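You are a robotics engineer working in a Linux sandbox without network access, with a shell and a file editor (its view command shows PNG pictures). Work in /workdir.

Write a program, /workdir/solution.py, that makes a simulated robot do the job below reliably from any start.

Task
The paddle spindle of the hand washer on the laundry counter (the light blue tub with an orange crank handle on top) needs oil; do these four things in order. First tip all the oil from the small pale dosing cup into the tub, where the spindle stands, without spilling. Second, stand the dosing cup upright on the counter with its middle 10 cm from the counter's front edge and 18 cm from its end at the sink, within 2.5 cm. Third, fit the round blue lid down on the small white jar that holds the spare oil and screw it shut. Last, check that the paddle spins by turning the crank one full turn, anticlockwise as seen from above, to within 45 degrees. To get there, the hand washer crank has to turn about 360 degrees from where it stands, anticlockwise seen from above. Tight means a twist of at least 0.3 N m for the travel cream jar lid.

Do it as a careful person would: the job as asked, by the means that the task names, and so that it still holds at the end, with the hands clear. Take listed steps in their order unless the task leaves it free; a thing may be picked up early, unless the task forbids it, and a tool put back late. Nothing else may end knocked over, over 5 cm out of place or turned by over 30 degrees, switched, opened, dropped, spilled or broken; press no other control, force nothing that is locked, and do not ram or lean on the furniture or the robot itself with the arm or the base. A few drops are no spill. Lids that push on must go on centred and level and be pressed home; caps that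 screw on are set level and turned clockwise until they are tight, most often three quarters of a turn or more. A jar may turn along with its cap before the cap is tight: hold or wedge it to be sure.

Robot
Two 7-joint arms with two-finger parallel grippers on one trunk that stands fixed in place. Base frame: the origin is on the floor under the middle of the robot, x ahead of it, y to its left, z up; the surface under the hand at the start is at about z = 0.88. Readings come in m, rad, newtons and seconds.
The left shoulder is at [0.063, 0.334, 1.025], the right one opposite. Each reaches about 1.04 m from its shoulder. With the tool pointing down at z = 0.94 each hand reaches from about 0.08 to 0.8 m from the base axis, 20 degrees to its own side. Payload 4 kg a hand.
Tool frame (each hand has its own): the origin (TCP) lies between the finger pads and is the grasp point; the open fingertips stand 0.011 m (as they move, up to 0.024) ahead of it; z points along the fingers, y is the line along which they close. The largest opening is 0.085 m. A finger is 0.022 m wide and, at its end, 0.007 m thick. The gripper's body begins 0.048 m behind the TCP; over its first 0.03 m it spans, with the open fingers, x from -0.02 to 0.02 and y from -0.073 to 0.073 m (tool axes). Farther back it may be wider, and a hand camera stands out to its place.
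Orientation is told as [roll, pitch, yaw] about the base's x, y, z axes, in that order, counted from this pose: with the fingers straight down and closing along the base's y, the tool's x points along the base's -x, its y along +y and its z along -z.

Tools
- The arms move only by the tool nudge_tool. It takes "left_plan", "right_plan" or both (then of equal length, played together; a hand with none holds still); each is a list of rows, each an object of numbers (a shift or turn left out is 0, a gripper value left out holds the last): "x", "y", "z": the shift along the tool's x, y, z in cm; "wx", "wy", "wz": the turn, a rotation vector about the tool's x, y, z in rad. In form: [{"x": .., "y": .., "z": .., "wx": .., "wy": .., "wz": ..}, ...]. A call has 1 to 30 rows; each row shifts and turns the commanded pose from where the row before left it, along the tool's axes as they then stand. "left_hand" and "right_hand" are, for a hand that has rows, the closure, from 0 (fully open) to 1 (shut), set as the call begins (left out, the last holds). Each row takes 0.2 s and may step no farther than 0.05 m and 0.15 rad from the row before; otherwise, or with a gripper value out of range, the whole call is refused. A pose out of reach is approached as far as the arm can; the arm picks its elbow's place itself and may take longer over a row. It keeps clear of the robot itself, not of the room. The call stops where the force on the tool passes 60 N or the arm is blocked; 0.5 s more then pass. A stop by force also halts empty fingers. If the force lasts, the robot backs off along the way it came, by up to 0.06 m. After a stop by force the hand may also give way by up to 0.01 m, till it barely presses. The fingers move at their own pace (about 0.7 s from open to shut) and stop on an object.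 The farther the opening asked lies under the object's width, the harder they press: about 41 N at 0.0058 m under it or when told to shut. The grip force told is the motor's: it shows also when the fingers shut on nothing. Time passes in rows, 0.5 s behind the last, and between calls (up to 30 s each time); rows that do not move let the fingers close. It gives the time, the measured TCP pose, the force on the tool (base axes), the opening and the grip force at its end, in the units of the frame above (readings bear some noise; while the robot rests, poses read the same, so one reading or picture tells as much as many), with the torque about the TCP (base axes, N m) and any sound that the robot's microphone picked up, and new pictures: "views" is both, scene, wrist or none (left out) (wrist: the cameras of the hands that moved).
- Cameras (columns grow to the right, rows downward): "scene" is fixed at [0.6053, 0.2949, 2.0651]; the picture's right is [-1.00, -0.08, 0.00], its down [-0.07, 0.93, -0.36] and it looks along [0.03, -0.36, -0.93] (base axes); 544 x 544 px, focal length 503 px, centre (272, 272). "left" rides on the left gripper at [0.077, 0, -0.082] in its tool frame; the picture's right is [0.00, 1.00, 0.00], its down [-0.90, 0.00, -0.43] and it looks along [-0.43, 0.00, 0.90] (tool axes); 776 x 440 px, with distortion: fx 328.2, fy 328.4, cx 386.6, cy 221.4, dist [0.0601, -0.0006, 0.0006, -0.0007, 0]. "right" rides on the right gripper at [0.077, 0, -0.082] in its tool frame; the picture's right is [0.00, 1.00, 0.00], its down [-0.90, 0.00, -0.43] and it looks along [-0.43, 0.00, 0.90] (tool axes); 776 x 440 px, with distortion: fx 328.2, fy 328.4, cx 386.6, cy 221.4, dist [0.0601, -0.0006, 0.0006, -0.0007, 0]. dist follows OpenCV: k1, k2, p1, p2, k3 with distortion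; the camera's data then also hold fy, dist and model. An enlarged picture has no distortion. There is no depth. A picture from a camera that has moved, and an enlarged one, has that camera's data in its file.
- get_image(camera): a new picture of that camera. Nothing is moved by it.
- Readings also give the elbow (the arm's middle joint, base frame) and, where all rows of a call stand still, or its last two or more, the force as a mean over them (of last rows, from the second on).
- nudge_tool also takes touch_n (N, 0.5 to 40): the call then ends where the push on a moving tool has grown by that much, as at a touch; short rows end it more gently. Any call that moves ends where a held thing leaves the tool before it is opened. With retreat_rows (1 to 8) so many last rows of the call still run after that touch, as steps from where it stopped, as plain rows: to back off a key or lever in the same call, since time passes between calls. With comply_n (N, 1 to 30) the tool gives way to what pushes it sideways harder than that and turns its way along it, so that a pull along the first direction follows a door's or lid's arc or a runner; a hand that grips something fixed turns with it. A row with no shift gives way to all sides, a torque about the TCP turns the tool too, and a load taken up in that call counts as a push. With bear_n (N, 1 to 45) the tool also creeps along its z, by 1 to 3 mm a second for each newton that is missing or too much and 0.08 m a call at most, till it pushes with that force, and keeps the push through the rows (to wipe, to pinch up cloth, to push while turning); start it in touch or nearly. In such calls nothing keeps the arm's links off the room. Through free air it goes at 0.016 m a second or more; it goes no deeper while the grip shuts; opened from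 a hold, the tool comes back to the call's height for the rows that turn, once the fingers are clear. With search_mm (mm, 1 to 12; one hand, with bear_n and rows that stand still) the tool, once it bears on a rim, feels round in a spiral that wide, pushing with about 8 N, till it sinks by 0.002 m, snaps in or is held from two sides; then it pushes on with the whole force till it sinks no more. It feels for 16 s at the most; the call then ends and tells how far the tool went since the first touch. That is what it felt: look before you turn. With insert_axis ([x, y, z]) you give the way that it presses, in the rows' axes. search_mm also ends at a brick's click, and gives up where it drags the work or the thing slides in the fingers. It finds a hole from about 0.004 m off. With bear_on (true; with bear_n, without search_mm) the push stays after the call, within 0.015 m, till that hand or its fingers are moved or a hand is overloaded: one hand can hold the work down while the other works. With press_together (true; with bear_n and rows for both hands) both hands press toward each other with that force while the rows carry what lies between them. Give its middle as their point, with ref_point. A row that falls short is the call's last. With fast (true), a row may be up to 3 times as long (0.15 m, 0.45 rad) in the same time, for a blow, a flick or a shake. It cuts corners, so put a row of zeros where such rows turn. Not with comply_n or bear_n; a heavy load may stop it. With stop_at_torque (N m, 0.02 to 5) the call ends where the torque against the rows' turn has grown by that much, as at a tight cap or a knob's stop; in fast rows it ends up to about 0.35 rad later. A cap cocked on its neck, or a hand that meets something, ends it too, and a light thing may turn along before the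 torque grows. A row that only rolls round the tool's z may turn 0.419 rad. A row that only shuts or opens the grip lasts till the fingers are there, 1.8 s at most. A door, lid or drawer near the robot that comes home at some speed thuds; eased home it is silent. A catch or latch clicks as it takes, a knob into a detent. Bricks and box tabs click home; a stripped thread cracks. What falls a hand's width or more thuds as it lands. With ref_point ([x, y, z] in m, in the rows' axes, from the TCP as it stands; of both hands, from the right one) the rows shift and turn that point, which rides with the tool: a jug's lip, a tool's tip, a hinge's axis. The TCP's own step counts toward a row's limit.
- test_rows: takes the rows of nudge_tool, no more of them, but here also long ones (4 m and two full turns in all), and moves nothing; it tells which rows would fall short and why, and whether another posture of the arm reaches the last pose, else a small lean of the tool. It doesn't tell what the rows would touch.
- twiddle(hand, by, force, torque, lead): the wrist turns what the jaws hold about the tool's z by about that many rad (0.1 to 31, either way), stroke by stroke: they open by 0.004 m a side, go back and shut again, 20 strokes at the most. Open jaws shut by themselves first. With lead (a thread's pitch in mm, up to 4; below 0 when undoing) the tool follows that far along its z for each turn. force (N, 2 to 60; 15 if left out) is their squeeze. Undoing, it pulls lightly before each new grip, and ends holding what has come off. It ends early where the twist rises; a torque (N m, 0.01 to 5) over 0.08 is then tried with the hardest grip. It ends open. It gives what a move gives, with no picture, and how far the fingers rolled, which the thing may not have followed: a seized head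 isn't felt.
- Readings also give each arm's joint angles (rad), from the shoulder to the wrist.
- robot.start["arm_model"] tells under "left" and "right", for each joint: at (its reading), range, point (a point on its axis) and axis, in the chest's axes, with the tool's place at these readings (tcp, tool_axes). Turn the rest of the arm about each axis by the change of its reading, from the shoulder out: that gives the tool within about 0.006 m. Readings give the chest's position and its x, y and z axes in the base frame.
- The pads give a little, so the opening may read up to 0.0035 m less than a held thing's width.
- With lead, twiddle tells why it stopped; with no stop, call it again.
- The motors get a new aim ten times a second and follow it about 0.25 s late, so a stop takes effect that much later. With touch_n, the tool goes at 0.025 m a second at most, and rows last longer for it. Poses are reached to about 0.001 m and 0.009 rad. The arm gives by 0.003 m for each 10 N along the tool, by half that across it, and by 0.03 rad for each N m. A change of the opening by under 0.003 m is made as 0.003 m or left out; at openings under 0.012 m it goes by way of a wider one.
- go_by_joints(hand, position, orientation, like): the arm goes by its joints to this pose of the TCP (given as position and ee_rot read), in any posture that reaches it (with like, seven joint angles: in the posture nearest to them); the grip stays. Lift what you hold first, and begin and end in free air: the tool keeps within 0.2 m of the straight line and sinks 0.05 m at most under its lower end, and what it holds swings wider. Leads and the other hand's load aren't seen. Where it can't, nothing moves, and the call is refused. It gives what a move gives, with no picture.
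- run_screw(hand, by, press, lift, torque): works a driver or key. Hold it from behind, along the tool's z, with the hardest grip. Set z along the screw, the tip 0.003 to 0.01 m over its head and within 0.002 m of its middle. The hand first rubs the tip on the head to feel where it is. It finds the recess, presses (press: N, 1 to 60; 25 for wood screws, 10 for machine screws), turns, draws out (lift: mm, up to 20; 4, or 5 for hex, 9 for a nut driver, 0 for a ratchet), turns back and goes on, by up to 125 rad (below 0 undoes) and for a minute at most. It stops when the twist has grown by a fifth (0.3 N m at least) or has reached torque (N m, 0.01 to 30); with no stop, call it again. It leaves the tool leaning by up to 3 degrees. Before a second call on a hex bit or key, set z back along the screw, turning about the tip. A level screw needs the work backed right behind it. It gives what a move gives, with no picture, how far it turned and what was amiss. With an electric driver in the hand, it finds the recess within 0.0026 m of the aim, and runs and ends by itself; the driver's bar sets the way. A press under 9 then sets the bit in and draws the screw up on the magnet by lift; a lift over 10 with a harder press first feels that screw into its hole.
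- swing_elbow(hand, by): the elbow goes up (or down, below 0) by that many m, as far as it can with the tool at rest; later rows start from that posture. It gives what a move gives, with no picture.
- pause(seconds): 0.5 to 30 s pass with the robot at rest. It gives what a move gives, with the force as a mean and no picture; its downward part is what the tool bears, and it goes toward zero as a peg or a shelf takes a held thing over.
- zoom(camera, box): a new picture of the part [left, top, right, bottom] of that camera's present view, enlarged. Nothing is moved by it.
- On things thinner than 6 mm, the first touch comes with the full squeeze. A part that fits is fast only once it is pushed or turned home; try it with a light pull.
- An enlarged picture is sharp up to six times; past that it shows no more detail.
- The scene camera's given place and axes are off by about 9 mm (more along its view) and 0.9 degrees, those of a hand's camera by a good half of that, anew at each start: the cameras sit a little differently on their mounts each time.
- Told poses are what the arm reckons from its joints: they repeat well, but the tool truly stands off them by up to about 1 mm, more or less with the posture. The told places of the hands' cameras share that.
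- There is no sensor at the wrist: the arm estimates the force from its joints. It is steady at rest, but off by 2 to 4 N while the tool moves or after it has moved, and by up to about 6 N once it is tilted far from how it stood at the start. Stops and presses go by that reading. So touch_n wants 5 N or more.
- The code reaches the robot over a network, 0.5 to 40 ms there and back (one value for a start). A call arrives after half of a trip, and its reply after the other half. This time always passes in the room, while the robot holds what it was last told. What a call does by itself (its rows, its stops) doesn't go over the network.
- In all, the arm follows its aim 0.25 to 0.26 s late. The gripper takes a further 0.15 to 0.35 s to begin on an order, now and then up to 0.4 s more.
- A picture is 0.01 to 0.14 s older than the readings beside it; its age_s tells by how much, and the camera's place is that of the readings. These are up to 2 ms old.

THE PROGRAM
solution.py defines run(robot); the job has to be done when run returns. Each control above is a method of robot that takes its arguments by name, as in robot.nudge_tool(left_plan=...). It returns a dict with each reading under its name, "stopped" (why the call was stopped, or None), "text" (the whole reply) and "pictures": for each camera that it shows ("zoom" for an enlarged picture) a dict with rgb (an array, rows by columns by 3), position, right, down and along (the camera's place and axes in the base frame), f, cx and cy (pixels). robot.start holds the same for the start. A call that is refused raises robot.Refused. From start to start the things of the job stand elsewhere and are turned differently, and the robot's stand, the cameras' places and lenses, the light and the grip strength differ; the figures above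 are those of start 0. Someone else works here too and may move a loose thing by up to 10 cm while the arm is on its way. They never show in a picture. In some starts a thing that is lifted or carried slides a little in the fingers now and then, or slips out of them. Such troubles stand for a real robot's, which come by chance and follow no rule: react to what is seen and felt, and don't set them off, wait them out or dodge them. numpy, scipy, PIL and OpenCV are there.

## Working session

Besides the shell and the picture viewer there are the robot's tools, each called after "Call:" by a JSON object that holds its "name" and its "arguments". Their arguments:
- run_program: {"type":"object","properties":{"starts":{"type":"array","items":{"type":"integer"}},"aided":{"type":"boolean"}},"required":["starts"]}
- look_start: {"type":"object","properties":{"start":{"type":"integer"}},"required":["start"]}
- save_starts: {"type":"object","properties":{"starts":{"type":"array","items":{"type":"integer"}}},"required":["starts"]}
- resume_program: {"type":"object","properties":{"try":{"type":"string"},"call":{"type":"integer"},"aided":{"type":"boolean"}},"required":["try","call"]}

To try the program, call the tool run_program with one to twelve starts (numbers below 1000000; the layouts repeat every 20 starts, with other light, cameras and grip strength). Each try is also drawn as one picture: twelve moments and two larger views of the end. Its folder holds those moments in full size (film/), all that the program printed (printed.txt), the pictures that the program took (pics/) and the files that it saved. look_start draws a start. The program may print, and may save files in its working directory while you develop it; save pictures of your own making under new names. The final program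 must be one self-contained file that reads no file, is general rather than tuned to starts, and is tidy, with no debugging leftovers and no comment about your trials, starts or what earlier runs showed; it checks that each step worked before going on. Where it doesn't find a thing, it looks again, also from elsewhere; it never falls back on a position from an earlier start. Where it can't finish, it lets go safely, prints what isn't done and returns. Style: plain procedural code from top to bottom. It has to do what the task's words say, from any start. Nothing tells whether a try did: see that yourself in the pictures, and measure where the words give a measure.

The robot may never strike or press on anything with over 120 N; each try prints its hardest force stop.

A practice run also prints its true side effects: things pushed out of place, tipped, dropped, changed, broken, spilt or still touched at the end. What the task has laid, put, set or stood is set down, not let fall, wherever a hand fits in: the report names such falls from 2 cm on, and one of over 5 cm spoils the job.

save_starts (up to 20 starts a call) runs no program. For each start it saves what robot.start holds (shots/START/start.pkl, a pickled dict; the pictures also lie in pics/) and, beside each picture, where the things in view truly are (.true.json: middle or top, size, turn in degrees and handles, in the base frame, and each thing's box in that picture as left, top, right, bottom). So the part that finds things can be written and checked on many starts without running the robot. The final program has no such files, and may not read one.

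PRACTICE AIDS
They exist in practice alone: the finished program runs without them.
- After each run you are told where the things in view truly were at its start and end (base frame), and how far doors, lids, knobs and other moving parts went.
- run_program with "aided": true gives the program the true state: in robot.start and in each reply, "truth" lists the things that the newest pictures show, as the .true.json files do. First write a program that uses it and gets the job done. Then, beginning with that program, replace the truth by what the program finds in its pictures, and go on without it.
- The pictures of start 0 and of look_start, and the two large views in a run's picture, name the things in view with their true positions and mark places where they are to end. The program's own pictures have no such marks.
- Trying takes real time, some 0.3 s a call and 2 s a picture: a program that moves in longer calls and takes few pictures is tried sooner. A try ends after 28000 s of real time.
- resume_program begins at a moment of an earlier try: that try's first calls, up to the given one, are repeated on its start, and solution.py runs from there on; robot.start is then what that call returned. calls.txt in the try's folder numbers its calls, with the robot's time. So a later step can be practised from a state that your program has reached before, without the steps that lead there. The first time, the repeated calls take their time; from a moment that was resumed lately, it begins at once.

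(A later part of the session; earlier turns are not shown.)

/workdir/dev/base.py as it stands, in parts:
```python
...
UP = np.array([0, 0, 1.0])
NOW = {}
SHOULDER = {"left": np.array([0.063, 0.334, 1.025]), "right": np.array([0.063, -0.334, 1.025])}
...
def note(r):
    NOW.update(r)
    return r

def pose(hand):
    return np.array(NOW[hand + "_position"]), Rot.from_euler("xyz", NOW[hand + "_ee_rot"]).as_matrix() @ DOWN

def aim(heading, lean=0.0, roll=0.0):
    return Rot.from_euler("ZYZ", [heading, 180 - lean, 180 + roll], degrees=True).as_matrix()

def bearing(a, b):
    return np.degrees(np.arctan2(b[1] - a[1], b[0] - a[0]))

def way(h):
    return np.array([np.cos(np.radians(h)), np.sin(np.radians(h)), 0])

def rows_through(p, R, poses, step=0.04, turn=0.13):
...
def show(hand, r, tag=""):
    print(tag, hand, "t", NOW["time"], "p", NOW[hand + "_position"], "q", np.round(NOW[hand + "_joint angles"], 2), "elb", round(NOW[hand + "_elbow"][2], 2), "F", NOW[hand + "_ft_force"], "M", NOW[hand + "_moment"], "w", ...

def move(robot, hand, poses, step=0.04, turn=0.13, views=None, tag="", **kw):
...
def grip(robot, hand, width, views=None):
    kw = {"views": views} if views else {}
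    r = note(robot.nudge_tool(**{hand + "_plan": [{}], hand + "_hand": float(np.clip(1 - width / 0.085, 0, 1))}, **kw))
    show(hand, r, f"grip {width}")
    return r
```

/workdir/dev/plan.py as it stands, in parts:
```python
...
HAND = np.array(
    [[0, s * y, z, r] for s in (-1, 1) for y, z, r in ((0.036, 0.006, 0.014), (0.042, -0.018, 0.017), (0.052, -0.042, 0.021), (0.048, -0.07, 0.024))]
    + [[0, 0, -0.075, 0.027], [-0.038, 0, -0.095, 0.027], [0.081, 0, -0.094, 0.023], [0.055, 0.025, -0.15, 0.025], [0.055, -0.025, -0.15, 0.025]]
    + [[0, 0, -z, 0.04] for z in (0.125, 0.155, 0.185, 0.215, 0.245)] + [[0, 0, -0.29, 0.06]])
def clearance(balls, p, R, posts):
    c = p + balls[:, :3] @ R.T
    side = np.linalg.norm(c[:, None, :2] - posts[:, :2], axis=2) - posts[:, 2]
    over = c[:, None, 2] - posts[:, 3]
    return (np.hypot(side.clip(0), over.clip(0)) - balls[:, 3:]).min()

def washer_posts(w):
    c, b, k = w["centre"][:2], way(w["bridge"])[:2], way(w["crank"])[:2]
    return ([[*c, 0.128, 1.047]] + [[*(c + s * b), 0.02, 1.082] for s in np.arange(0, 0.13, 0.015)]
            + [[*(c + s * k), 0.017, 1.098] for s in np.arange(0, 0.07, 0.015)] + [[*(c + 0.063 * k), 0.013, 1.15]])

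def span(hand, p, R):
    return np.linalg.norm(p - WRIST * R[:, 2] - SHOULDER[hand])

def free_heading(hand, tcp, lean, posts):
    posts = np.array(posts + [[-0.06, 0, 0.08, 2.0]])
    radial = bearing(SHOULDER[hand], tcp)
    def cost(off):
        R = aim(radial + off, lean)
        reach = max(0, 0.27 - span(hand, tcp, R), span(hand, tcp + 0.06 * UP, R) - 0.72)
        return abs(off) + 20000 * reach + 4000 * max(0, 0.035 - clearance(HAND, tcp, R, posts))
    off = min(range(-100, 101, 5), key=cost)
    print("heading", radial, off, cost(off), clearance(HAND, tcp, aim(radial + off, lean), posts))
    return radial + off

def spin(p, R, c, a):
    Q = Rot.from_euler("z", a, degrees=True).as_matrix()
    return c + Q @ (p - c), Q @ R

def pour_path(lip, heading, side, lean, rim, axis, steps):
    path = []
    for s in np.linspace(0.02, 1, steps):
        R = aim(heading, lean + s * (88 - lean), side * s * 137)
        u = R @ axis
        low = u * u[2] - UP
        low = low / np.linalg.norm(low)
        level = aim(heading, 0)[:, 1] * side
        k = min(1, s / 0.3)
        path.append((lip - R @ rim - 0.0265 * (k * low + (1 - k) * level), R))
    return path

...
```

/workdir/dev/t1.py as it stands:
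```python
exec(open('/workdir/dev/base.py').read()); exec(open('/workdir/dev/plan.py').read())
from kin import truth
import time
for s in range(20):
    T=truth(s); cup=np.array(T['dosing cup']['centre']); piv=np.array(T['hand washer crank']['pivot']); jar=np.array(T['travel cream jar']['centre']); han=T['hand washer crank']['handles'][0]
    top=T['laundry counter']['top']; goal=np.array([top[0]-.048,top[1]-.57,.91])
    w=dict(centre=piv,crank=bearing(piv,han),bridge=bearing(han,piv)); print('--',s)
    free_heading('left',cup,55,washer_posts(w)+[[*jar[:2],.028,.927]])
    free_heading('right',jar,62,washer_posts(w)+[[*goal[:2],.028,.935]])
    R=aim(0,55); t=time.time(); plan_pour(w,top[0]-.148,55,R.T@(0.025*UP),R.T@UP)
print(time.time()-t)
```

```bash
cd /workdir && python3 - <<'EOF'
s=open('dev/plan.py').read()
a=s.index('def free_heading'); b=s.index('def spin')
s=s[:a]+'''def free_grip(hand, tcp, leans, posts):
    posts = np.array(posts + [[-0.06, 0, 0.08, 2.0]])
    radial = bearing(SHOULDER[hand], tcp)
    def cost(choice):
        heading, lean = choice
        R = aim(heading, lean)
        reach = max(0, 0.265 - span(hand, tcp, R), span(hand, tcp + 0.06 * UP, R) - 0.72)
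        return abs(heading - radial) + 2 * abs(lean - leans[0]) + 20000 * reach + 4000 * max(0, 0.035 - clearance(HAND, tcp, R, posts))
    c = min(((radial + off, lean) for off in range(-100, 101, 5) for lean in leans), key=cost)
    print("grip", round(radial), round(c[0] - radial), c[1], round(cost(c)), round(clearance(HAND, tcp, aim(*c), posts), 3))
    return c

'''+s[b:]
a=s.index('def pour_path')
s=s[:a]+'''def pour_path(spot, heading, side, lean, rim, axis, posts):
    balls = np.vstack([HAND, [*(rim - 0.012 * axis), 0.03], [*(rim - 0.04 * axis), 0.027]])
    flow = aim(heading, 0)[:, 1] * side
    poses, heights = [], []
    for s in np.linspace(0, 1, 11):
        R = aim(heading, lean + s * (121 - 1.6 * lean), side * s * 137)
        u = R @ axis
        low = u * u[2] - UP + max(0, 0.5 - 2 * s) * flow
        p = spot - R @ rim - 0.0265 * low / np.linalg.norm(low)
        poses.append((p, R))
        heights.append(next((z for z in np.arange(1.09, 1.3, 0.01) if clearance(balls, p + z * UP, R, posts) > 0.018), 1.3))
    return [(p + max(heights[max(0, i - 1):i + 2]) * UP, R) for i, (p, R) in enumerate(poses)]

def plan_pour(w, edge, lean, rim, axis):
    posts = np.array(washer_posts(w) + [[edge + 0.55 + 10, 0, 10, 1.21]])
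    tall = posts[1:-1]
    best = (np.inf,)
    for a in range(0, 360, 15):
        spot = w["centre"] * [1, 1, 0] + 0.06 * way(a)
        for off in (-10, 0, 10, 20):
            heading = bearing(SHOULDER["left"], spot) + off
            for side in (-1, 1):
                flow = aim(heading, 0)[:, 1] * side
                ends = [spot + s * flow for s in (0, 0.02)]
                gap = min(min((np.linalg.norm(e[:2] - tall[:, :2], axis=1) - tall[:, 2]).min(), 0.11 - np.linalg.norm(e[:2] - w["centre"][:2])) for e in ends)
                if gap < 0.025:
                    continue
                path = pour_path(spot, heading, side, lean, rim, axis, posts)
                far = max(span("left", p, R) for p, R in path)
                cost = np.mean([p[2] for p, R in path[4:9]]) - 2 * min(gap, 0.04) + 0.0003 * abs(off) + 10 * max(0, far - 0.70)
                if cost < best[0]:
                    best = (cost, path, spot, round(heading), side, round(gap, 3), round(far, 3), off)
    print("pour", *best[2:], [round(float(p[2]), 2) for p, R in best[1][::2]])
    return best[1]
'''
open('dev/plan.py','w').write(s)
t=open('dev/t1.py').read()
t=t.replace("free_heading('left',cup,55,","h,l=free_grip('left',cup,(55,45,38),").replace("free_heading('right',jar,62,","free_grip('right',jar,(62,),").replace("R=aim(0,55)","R=aim(0,l)").replace("-.148,55,","-.148,l,")
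open('dev/t1.py','w').write(t)
EOF
cd dev; python3 t1.py | paste - - - - | cut -c1-220
```

```text
-- 0	grip -60 0 55 0 0.175	grip 63 0 62 0 0.189	pour [ 0.721 -0.239  0.   ] -51 -1 0.036 0.691 -10 [1.16, 1.17, 1.16, 1.17, 1.17, 1.16]
-- 1	grip -57 0 55 0 0.036	grip 73 0 62 0 0.137	pour [ 0.61 -0.11  0.  ] -49 1 0.029 0.536 -10 [1.12, 1.12, 1.11, 1.13, 1.14, 1.15]
-- 2	grip -42 60 38 94 0.04	grip 69 0 62 0 0.117	pour [ 0.5855 -0.18    0.    ] -45 1 0.031 0.637 0 [1.12, 1.14, 1.15, 1.14, 1.14, 1.17]
-- 3	grip -58 0 45 20 0.144	grip 64 0 62 0 0.162	pour [ 0.6585 -0.171   0.    ] -50 1 0.025 0.651 -10 [1.12, 1.12, 1.11, 1.13, 1.14, 1.16]
-- 4	grip -29 -40 55 40 0.055	grip 64 0 62 0 0.218	pour [ 0.623 -0.235  0.   ] -35 -1 0.031 0.619 10 [1.12, 1.12, 1.11, 1.13, 1.14, 1.15]
-- 5	grip -54 0 55 0 0.063	grip 66 0 62 0 0.143	pour [ 0.62  -0.202  0.   ] -44 -1 0.028 0.585 0 [1.12, 1.12, 1.11, 1.13, 1.14, 1.15]
-- 6	grip -58 0 55 0 0.1	grip 56 -15 62 15 0.091	pour [ 0.645 -0.249  0.   ] -35 -1 0.031 0.641 10 [1.12, 1.12, 1.11, 1.13, 1.14, 1.15]
-- 7	grip -47 0 55 0 0.114	grip 65 0 62 0 0.212	pour [ 0.66   -0.2445  0.    ] -44 -1 0.03 0.637 0 [1.12, 1.12, 1.12, 1.13, 1.14, 1.15]
-- 8	grip -26 0 45 20 0.149	grip 63 0 62 0 0.227	pour [ 0.599 -0.157  0.   ] -22 1 0.04 0.605 20 [1.12, 1.14, 1.15, 1.15, 1.15, 1.16]
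-- 9	grip -31 0 55 0 0.061	grip 60 0 62 0 0.17	pour [ 0.644 -0.199  0.   ] -53 1 0.029 0.61 -10 [1.12, 1.12, 1.11, 1.13, 1.14, 1.15]
-- 10	grip -66 0 55 0 0.13	grip 67 0 62 0 0.182	pour [ 0.684 -0.161  0.   ] -49 -1 0.035 0.622 -10 [1.16, 1.17, 1.16, 1.17, 1.17, 1.17]
-- 11	grip -33 50 55 50 0.061	grip 67 0 62 0 0.153	pour [ 0.606 -0.226  0.   ] -26 -1 0.034 0.622 20 [1.12, 1.12, 1.12, 1.13, 1.14, 1.15]
-- 12	grip -40 0 55 0 0.172	grip 66 0 62 0 0.232	pour [ 0.68  -0.203  0.   ] -21 -1 0.026 0.656 20 [1.12, 1.12, 1.11, 1.13, 1.14, 1.15]
-- 13	grip -48 -15 55 15 0.147	grip 71 0 62 0 0.167	pour [ 0.623  -0.1615  0.    ] -41 -1 0.029 0.563 0 [1.12, 1.12, 1.11, 1.13, 1.14, 1.15]
-- 14	grip -45 65 55 69 0.034	grip 64 0 62 0 0.129	pour [ 0.613 -0.204  0.   ] -54 1 0.031 0.593 -10 [1.12, 1.12, 1.11, 1.13, 1.14, 1.15]
-- 15	grip -22 0 45 20 0.131	grip 71 0 62 0 0.158	pour [ 0.609  -0.1405  0.    ] -41 -1 0.034 0.592 0 [1.11, 1.13, 1.14, 1.14, 1.14, 1.16]
-- 16	grip -68 0 55 0 0.101	grip 66 0 62 0 0.174	pour [ 0.584 -0.229  0.   ] -57 -1 0.037 0.598 -10 [1.16, 1.17, 1.16, 1.17, 1.17, 1.16]
-- 17	grip -46 0 55 0 0.067	grip 69 0 62 0 0.124	pour [ 0.678 -0.116  0.   ] -46 1 0.028 0.586 -10 [1.12, 1.12, 1.11, 1.13, 1.14, 1.15]
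-- 18	grip -45 -60 55 60 0.048	grip 65 0 62 0 0.181	pour [ 0.612 -0.2    0.   ] -54 1 0.03 0.59 -10 [1.12, 1.12, 1.11, 1.13, 1.14, 1.15]
-- 19	grip -32 -5 45 28 0.125	grip 72 0 62 0 0.111	pour [ 0.554 -0.144  0.   ] -44 1 0.026 0.56 0 [1.11, 1.12, 1.11, 1.13, 1.14, 1.16]
0.29976463317871094			
```

```bash
cd /workdir && cat > dev/log.py <<'EOF'

_LOG = open("log.txt", "w")
_print = print
def print(*a):
    _print(*a, file=_LOG, flush=True)
EOF
cat > dev/e5.py <<'EOF'

T = {}
def see(robot, r, tag):
    for t in r.get("truth", []):
        old = T.get(t["name"])
        if old and "centre" in t and np.linalg.norm(np.array(t["centre"]) - old["centre"]) > 0.004:
            print("   MOVED", tag, t["name"], old["centre"], "->", t["centre"], t.get("tilt"))
        T[t["name"]] = t
    import json
    with open("truth.jsonl", "a") as f:
        f.write(json.dumps(dict(tag=tag, time=r.get("time"), truth=r.get("truth"), cams={k: list(map(float, v["position"])) for k, v in r["pictures"].items()},
            hands={h: [NOW[h + "_position"], NOW[h + "_ee_rot"], NOW[h + "_width"]] for h in ("left", "right")})) + "\n")

def both(robot, left, right, views=None, **kw):
    a, b = rows_through(*pose("left"), left), rows_through(*pose("right"), right)
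    n = max(len(a), len(b)) + 1
    a, b = a + [{}] * (n - len(a)), b + [{}] * (n - len(b))
    for i in range(0, n, 30):
        k = dict(kw, views=views) if views and i + 30 >= n else kw
        r = note(robot.nudge_tool(left_plan=a[i:i + 30], right_plan=b[i:i + 30], **k))
    show("left", r, "both"); show("right", r, "both")
    return r

def at(name):
    return np.array(T[name]["centre"]) * [1, 1, 0]

def washer():
    k = T["hand washer crank"]; piv = np.array(k["pivot"])
    return dict(centre=piv * [1, 1, 0], crank=bearing(piv, k["handles"][0]), bridge=T["hand washer"]["yaw"] + 90)

def wind(robot, hand, q7):
    d = (q7 - NOW[hand + "_joint angles"][6]) * (1 if hand == "left" else -1)
    n = int(abs(d) / 0.3) + 1
    r = note(robot.nudge_tool(**{hand + "_plan": [{"wz": d / n}] * n})); show(hand, r, "wind")

def run(robot):
    note(robot.start); see(robot, robot.start, "start")
    top = T["laundry counter"]["top"]; goal = np.array([top[0] - .048, top[1] - .57, 0]); edge = top[0] - .148
    T.setdefault("travel cream jar lid", {"centre": [top[0] + .152, top[1] - .32, .886]})
    see(robot, both(robot, [([0.40, 0.20, 1.22], aim(0, 0, 90))], [([0.36, -0.2, 1.25], aim(0, 0, -90))], "wrist"), "sA")
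    see(robot, both(robot, [([0.52, 0.18, 1.15], aim(-20, 0))], [([0.45, -0.18, 1.25], aim(20, 0))], "wrist"), "sB")
    see(robot, both(robot, [([0.40, 0.24, 1.12], aim(-10, 25))], [([0.40, -0.12, 1.25], aim(35, 25))], "wrist"), "sC")
    see(robot, both(robot, [([0.46, 0.10, 1.22], aim(-30, 50))], [([0.46, -0.27, 1.28], aim(10, 40))], "wrist"), "sD")
    move(robot, "right", [([0.30, -0.52, 1.22], aim(-30, 0))], tag="park")
    # cup
    for k in range(3):
        cup = at("dosing cup"); g = cup + 0.910 * UP
        h, lean = free_grip("left", g, (55, 45, 38), washer_posts(washer()) + [[*at("travel cream jar")[:2], .028, .927]])
        R = aim(h, lean)
        see(robot, move(robot, "left", [(cup + (1.2 if k == 0 else 1.05) * UP, R), (g + 0.12 * UP, R)], views="wrist", tag="cup high"), "cup high")
        if np.linalg.norm(at("dosing cup") - cup) > 0.01: continue
        see(robot, move(robot, "left", [(g + 0.055 * UP, R)], views="wrist", tag="cup low"), "cup low")
        if np.linalg.norm(at("dosing cup") - cup) < 0.01: break
    see(robot, move(robot, "left", [(g, R)], step=0.015, views="wrist", tag="cup at"), "cup at")
    grip(robot, "left", 0.0)
    see(robot, move(robot, "left", [(g + 0.02 * UP, R)], step=0.007, views="wrist", tag="lift"), "cup lift")
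    rim, axis = R.T @ (0.025 * UP), R.T @ UP
    path = plan_pour(washer(), edge, lean, rim, axis)
    p0, R0 = path[0]
    hp = bearing([0, 0], R0[:, 2])
    near = p0 * [1, 1, 0] - 0.14 * way(hp) + 1.2 * UP
    see(robot, move(robot, "left", [(cup + 1.2 * UP, R), (near, R0)], step=0.025, turn=0.1, views="wrist", tag="near tub"), "near tub")
    see(robot, move(robot, "left", [(p0 * [1, 1, 0] + 1.2 * UP, R0), (p0, R0)], step=0.02, views="wrist", tag="over tub"), "over tub")
    see(robot, move(robot, "left", path[1:6], step=0.01, turn=0.05, views="wrist", tag="pour1"), "pour1")
    move(robot, "left", path[6:], step=0.01, turn=0.05, tag="pour2")
    note(robot.pause(seconds=4))
    see(robot, robot.get_image(camera="left"), "poured")
    see(robot, move(robot, "left", path[::-1] + [(p0 * [1, 1, 0] + 1.2 * UP, R0)], views="wrist", tag="back"), "back")
    g = goal + 0.910 * UP
    h, _ = free_grip("left", g, (lean,), washer_posts(washer())); R = aim(h, lean)
    see(robot, move(robot, "left", [(goal + 1.2 * UP, R), (g + 0.03 * UP, R)], views="wrist", tag="over goal"), "over goal")
    move(robot, "left", [(g + 0.012 * UP, R)], tag="low")
    move(robot, "left", [(g - 0.012 * UP, R)], step=0.002, touch_n=5, tag="set")
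    grip(robot, "left", 0.085)
    see(robot, move(robot, "left", [(g + 0.08 * UP, R)], views="wrist", tag="cup set"), "cup set")
    # lid
    move(robot, "left", [(g + 0.2 * UP, R)])
    for k in range(3):
        lid = at("travel cream jar lid"); g = lid + 0.9025 * UP
        h, _ = free_grip("left", g, (0,), washer_posts(washer())); R = aim(h, 0)
        see(robot, move(robot, "left", ([([0.42, 0.08, 1.12], aim(h, 10))] if k == 0 else []) + [(g + 0.09 * UP - 0.04 * way(h), R)], views="wrist", tag="lid high"), "lid high")
        if np.linalg.norm(at("travel cream jar lid") - lid) > 0.01: continue
        see(robot, move(robot, "left", [(g + 0.025 * UP, R)], views="wrist", tag="lid low", left_hand=0.12), "lid low")
        if np.linalg.norm(at("travel cream jar lid") - lid) < 0.01: break
    move(robot, "left", [(g, R)], step=0.01, tag="lid at")
    grip(robot, "left", 0.0)
    see(robot, move(robot, "left", [(g + 0.02 * UP, R), (g + 0.09 * UP, R)], step=0.015, views="wrist", tag="lid lift"), "lid lift")
    jar = at("travel cream jar")
    move(robot, "left", [(jar + 1.02 * UP, aim(bearing(SHOULDER["left"], jar), 0))], step=0.03, tag="to jar")
    wind(robot, "left", -2.6)
    R = pose("left")[1]; R = aim(bearing([0, 0], R[:, 0]), 0)
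    for k in range(3):
        jar = at("travel cream jar")
        see(robot, move(robot, "left", [(jar + 1.005 * UP - 0.045 * R[:, 0], R)], views="wrist", tag="jar look"), "jar look")
        if np.linalg.norm(at("travel cream jar") - jar) < 0.01: break
    see(robot, move(robot, "left", [(jar + 0.985 * UP, R), (jar + 0.957 * UP, R)], step=0.02, views="wrist", tag="over jar"), "over jar")
    move(robot, "left", [(jar + 0.935 * UP, R)], step=0.001, touch_n=6, tag="lid on")
    r = note(robot.nudge_tool(left_plan=[{}] * 4, bear_n=20, views="wrist")); show("left", r, "bear"); see(robot, r, "bear")
    print("   yaws", T["travel cream jar"], T["travel cream jar lid"])
    for k in range(3):
        r = note(robot.nudge_tool(left_plan=[{"wz": 0.1}] * 16, bear_n=20, stop_at_torque=0.6, views="wrist")); show("left", r, "screw"); see(robot, r, "screw")
        print("   yaws", T["travel cream jar"]["yaw"], T["travel cream jar lid"]["yaw"], T["travel cream jar lid"]["centre"], T["travel cream jar lid"]["tilt"])
    grip(robot, "left", 0.075)
    r = note(robot.nudge_tool(left_plan=[{}] * 3)); show("left", r, "idle")
    p, R = pose("left")
    move(robot, "left", [(p + 0.06 * UP, R)], tag="up")
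    wind(robot, "left", 0.0)
    see(robot, move(robot, "left", [(jar + 1.0 * UP, pose("left")[1])], views="wrist", tag="lid seen"), "lid seen")
    jar = at("travel cream jar")
    h, _ = free_grip("right", jar + 0.902 * UP, (62,), washer_posts(washer()) + [[*goal[:2], .028, .935]])
    Rr = aim(h, 62); gr = jar - 0.008 * way(h) + 0.902 * UP
    Rl = aim(h + 210, 30, 180); gl = jar + 0.9255 * UP - 0.018 * Rl[:, 2]
    move(robot, "left", [(gl + 0.08 * way(h) + 0.1 * UP, Rl)], tag="aside")
    move(robot, "right", [([0.35, -0.2, 1.2], aim(30, 0)), (gr + 0.2 * UP - 0.05 * way(h), Rr), (gr + 0.02 * UP - 0.05 * way(h), Rr)], views="wrist", tag="hold near")
    move(robot, "right", [(gr, Rr)], step=0.015, tag="hold")
    grip(robot, "right", 0.0)
    move(robot, "left", [(gl - 0.04 * Rl[:, 2], Rl), (gl, Rl)], step=0.015, tag="tight at")
    for k in range(8):
        grip(robot, "left", 0.0)
        r = move(robot, "left", [spin(gl, Rl, jar, -a) for a in range(2, 61, 2)], stop_at_torque=0.8, views="wrist", tag="tighten"); see(robot, r, "tighten")
        print("   yaws", T["travel cream jar"]["yaw"], T["travel cream jar lid"]["yaw"], T["travel cream jar lid"]["centre"], NOW["right_moment"])
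        grip(robot, "left", 0.075)
        if r["stopped"]: break
        move(robot, "left", [spin(gl, Rl, jar, -a) for a in range(55, -1, -5)], tag="rewind")
    p, R = pose("left")
    move(robot, "left", [(p - 0.05 * R[:, 2], R), (p + 0.1 * way(h) + 0.2 * UP, R)], tag="left away")
    grip(robot, "right", 0.085)
    see(robot, move(robot, "right", [(gr + 0.03 * UP - 0.05 * way(h), Rr), (gr + 0.12 * UP - 0.05 * way(h), Rr)], views="wrist", tag="right away"), "jar done")
    print("   yaws", T["travel cream jar"], T["travel cream jar lid"])
    # crank
    w = washer(); c = w["centre"]
    move(robot, "right", [(gr * [1, 1, 0] + 1.25 * UP - 0.05 * way(h), aim(h, 45))], tag="rise", right_hand=0.3)
    see(robot, move(robot, "right", [(c + 1.30 * UP - 0.07 * way(10), aim(10, 35))], views="wrist", tag="tub look"), "tub look")
    w = washer(); c = w["centre"]
    a, left = w["crank"], 360
    while left > 1:
        hd = (a + 45.5) % 90 - 45.5
        by = min(45 - hd, left)
        g = c + 0.063 * way(a) + 1.13 * UP; R = aim(hd, 45)
        if left == 360:
            see(robot, move(robot, "right", [(g + 0.07 * UP, R)], views="wrist", tag="handle look"), "handle look")
        move(robot, "right", [(g, R)], step=0.02, tag="handle")
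        grip(robot, "right", 0.0)
        see(robot, move(robot, "right", [spin(g, R, c, x) for x in np.linspace(0, by, int(by / 4) + 2)[1:]], views="wrist", tag="crank"), "crank")
        print("   crank", T["hand washer crank"]["now"], T["hand washer"]["yaw"], T["hand washer crank"]["pivot"])
        grip(robot, "right", 0.06)
        a, left = a + by, left - by
    p, R = pose("right")
    see(robot, move(robot, "right", [(p + 0.1 * UP, R), (c + 1.30 * UP - 0.07 * way(10), aim(10, 35))], views="wrist", tag="end"), "end")
EOF
cat dev/base.py dev/log.py dev/plan.py dev/e5.py > solution.py
```

```text
(no output)
```

Call:
{"name": "run_program", "arguments": {"starts": [2,8,17], "aided": true}}

```text
start 2: the program ran to its end; ended at 195 s after 78 calls; force stops 0; side effects: none; picture: runs/007_start2/film.png
truly, at the start (base frame, m): dosing cup middle [0.27, 0.146, 0.908], turned -26.0 degrees; hand washer middle [0.609, -0.236, 0.98], turned -80.0 degrees; laundry counter top [0.378, 0.38, 0.88], turned -90.0 degrees; travel cream jar middle [0.286, 0.26, 0.903], turned -67.0 degrees; hand washer crank middle [0.583, -0.241, 1.028], turned to -0.0 degrees (shut 0.0, open 360.0); blue sock middle [0.378, 0.085, 0.883], its own corners [[0.427, 0.161, 0.883], [0.369, 0.184, 0.883], [0.3, 0.018, 0.883], [0.356, -0.029, 0.883]], 100% lying open; scouring sponge middle [0.35, -0.32, 0.896]; travel cream jar lid middle [0.53, 0.06, 0.886], turned 90.0 degrees; red sock middle [0.486, 0.304, 0.883], its own corners [[0.507, 0.392, 0.883], [0.444, 0.394, 0.883], [0.436, 0.215, 0.883], [0.505, 0.189, 0.883]], 100% lying open; laundry soap bar middle [0.61, 0.17, 0.893], turned 90.0 degrees
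truly, at the end (base frame, m): dosing cup middle [0.331, -0.192, 0.908], turned -107.0 degrees; hand washer middle [0.61, -0.234, 0.98], turned -78.0 degrees; travel cream jar middle [0.291, 0.258, 0.903], turned -96.0 degrees; hand washer crank middle [0.584, -0.239, 1.028], turned to 360.3 degrees (shut 0.0, open 360.0); travel cream jar lid middle [0.291, 0.258, 0.924], turned -38.0 degrees; red sock middle [0.486, 0.304, 0.883], its own corners [[0.507, 0.392, 0.883], [0.444, 0.394, 0.883], [0.436, 0.215, 0.883], [0.505, 0.189, 0.883]], 100% lying open; blue sock middle [0.378, 0.085, 0.883], its own corners [[0.427, 0.161, 0.883], [0.369, 0.184, 0.883], [0.3, 0.018, 0.883], [0.356, -0.029, 0.883]], 100% lying open; canvas shoe middle [0.65, 0.48, 0.943], turned 98.0 degrees; laundry soap bar middle [0.61, 0.17, 0.893], turned 90.0 degrees; mould remover spray trigger middle [0.817, 0.0, 1.105], turned to -0.0 degrees (shut 0.0, open 20.0); scouring sponge middle [0.35, -0.32, 0.896]
truly, parts that move: hand washer crank turns from 0 (shut) to 360 (open) degrees: -0 at the start, -0 to 360.3 on the way, 360.3 at the end; mould remover spray trigger turns from 0 (shut) to 20 (open) degrees: -0 at the start, -0 to -0 on the way, -0 at the end; top middle laundry counter drawer slides from 0 (shut) to 380 (open) mm: 0 at the start, 0 to 0 on the way, 0 at the end; tap spout turns from 0 (shut) to 60 (open) degrees: 0 at the start, 0 to 0 on the way, 0 at the end; hot tap turns from 0 (shut) to 85 (open) degrees: 0 at the start, 0 to 0 on the way, 0 at the end

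start 8: the program ran to its end; ended at 353 s after 106 calls; force stops 0; side effects: dose cup tipped; travel pot was pushed out of place; sock blue was pushed out of place; travel pot is still touched; picture: runs/007_start8/film.png
truly, at the start (base frame, m): dosing cup middle [0.498, 0.119, 0.911], turned 109.0 degrees; hand washer middle [0.655, -0.18, 0.98], turned -29.0 degrees; laundry counter top [0.428, 0.43, 0.88], turned -90.0 degrees; travel cream jar middle [0.423, 0.375, 0.903], turned -86.0 degrees; hand washer crank middle [0.642, -0.203, 1.028], turned to 0.0 degrees (shut 0.0, open 360.0); blue sock middle [0.429, 0.136, 0.883], its own corners [[0.477, 0.21, 0.883], [0.419, 0.235, 0.883], [0.354, 0.065, 0.883], [0.414, 0.022, 0.883]], 100% lying open; scouring sponge middle [0.4, -0.27, 0.896]; travel cream jar lid middle [0.58, 0.11, 0.886], turned 90.0 degrees
truly, at the end (base frame, m): dosing cup middle [0.38, -0.186, 0.916], turned 94.0 degrees; hand washer middle [0.655, -0.179, 0.98], turned -29.0 degrees; laundry counter top [0.428, 0.43, 0.88], turned -90.0 degrees; travel cream jar middle [0.459, 0.462, 1.121], turned 22.0 degrees; hand washer crank middle [0.641, -0.202, 1.028], turned to 357.8 degrees (shut 0.0, open 360.0); red sock middle [0.536, 0.354, 0.883], its own corners [[0.557, 0.442, 0.883], [0.494, 0.444, 0.883], [0.486, 0.264, 0.883], [0.555, 0.239, 0.883]], 100% lying open; green flannel middle [0.437, 0.603, 0.883], its own corners [[0.575, 0.461, 0.886], [0.581, 0.72, 0.888], [0.317, 0.734, 0.883], [0.309, 0.474, 0.883]], 100% lying open; canvas shoe middle [0.7, 0.53, 0.943], turned 98.0 degrees; travel cream jar lid middle [0.522, 0.211, 0.886], turned 82.0 degrees; laundry soap bar middle [0.66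, 0.22, 0.893], turned 90.0 degrees; scouring sponge middle [0.4, -0.27, 0.896]
truly, parts that move: hand washer crank turns from 0 (shut) to 360 (open) degrees: 0 at the start, 0 to 357.9 on the way, 357.8 at the end; mould remover spray trigger turns from 0 (shut) to 20 (open) degrees: -0 at the start, -0 to -0 on the way, -0 at the end; tap spout turns from 0 (shut) to 60 (open) degrees: 0 at the start, 0 to 0 on the way, 0 at the end; hot tap turns from 0 (shut) to 85 (open) degrees: 0 at the start, 0 to 0 on the way, 0 at the end

start 17: the program ran to its end; ended at 191 s after 77 calls; force stops 0; side effects: none; picture: runs/007_start17/film.png
truly, at the start (base frame, m): dosing cup middle [0.469, -0.09, 0.908], turned -83.0 degrees; hand washer middle [0.686, -0.176, 0.98], turned -89.0 degrees; laundry counter top [0.378, 0.38, 0.88], turned -90.0 degrees; travel cream jar middle [0.293, 0.273, 0.903], turned 122.0 degrees; hand washer crank middle [0.659, -0.176, 1.028], turned to -0.0 degrees (shut 0.0, open 360.0); blue sock middle [0.378, 0.085, 0.883], its own corners [[0.428, 0.161, 0.883], [0.369, 0.184, 0.883], [0.3, 0.018, 0.883], [0.356, -0.029, 0.883]], 100% lying open; travel cream jar lid middle [0.53, 0.06, 0.886], turned 90.0 degrees; scouring sponge middle [0.35, -0.32, 0.896]; red sock middle [0.486, 0.304, 0.883], its own corners [[0.507, 0.392, 0.883], [0.444, 0.394, 0.883], [0.436, 0.214, 0.883], [0.505, 0.189, 0.883]], 100% lying open; laundry soap bar middle [0.61, 0.17, 0.893], turned 90.0 degrees
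truly, at the end (base frame, m): dosing cup middle [0.329, -0.19, 0.908], turned -106.0 degrees; hand washer middle [0.688, -0.176, 0.98], turned -88.0 degrees; laundry counter top [0.378, 0.38, 0.88], turned -90.0 degrees; travel cream jar middle [0.297, 0.27, 0.903], turned 91.0 degrees; hand washer crank middle [0.662, -0.176, 1.028], turned to 359.3 degrees (shut 0.0, open 360.0); travel cream jar lid middle [0.297, 0.27, 0.924], turned -43.0 degrees; red sock middle [0.486, 0.304, 0.883], its own corners [[0.507, 0.392, 0.883], [0.444, 0.394, 0.883], [0.436, 0.214, 0.883], [0.505, 0.189, 0.883]], 100% lying open; green flannel middle [0.387, 0.553, 0.883], its own corners [[0.525, 0.411, 0.886], [0.531, 0.67, 0.888], [0.267, 0.684, 0.883], [0.259, 0.424, 0.883]], 100% lying open; mould remover spray trigger middle [0.817, 0.0, 1.105], turned to -0.0 degrees (shut 0.0, open 20.0); blue sock middle [0.378, 0.085, 0.883], its own corners [[0.428, 0.161, 0.883], [0.369, 0.184, 0.883], [0.3, 0.018, 0.883], [0.356, -0.029, 0.883]], 100% lying open; canvas shoe middle [0.65, 0.48, 0.943], turned 98.0 degrees; mould remover spray middle [0.78, 0.0, 1.015], turned -180.0 degrees; laundry soap bar middle [0.61, 0.17, 0.893], turned 90.0 degrees
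truly, parts that move: hand washer crank turns from 0 (shut) to 360 (open) degrees: -0 at the start, -0.9 to 359.3 on the way, 359.3 at the end; mould remover spray trigger turns from 0 (shut) to 20 (open) degrees: -0 at the start, -0 to -0 on the way, -0 at the end; top middle laundry counter drawer slides from 0 (shut) to 380 (open) mm: 0 at the start, 0 to 0 on the way, 0 at the end
```

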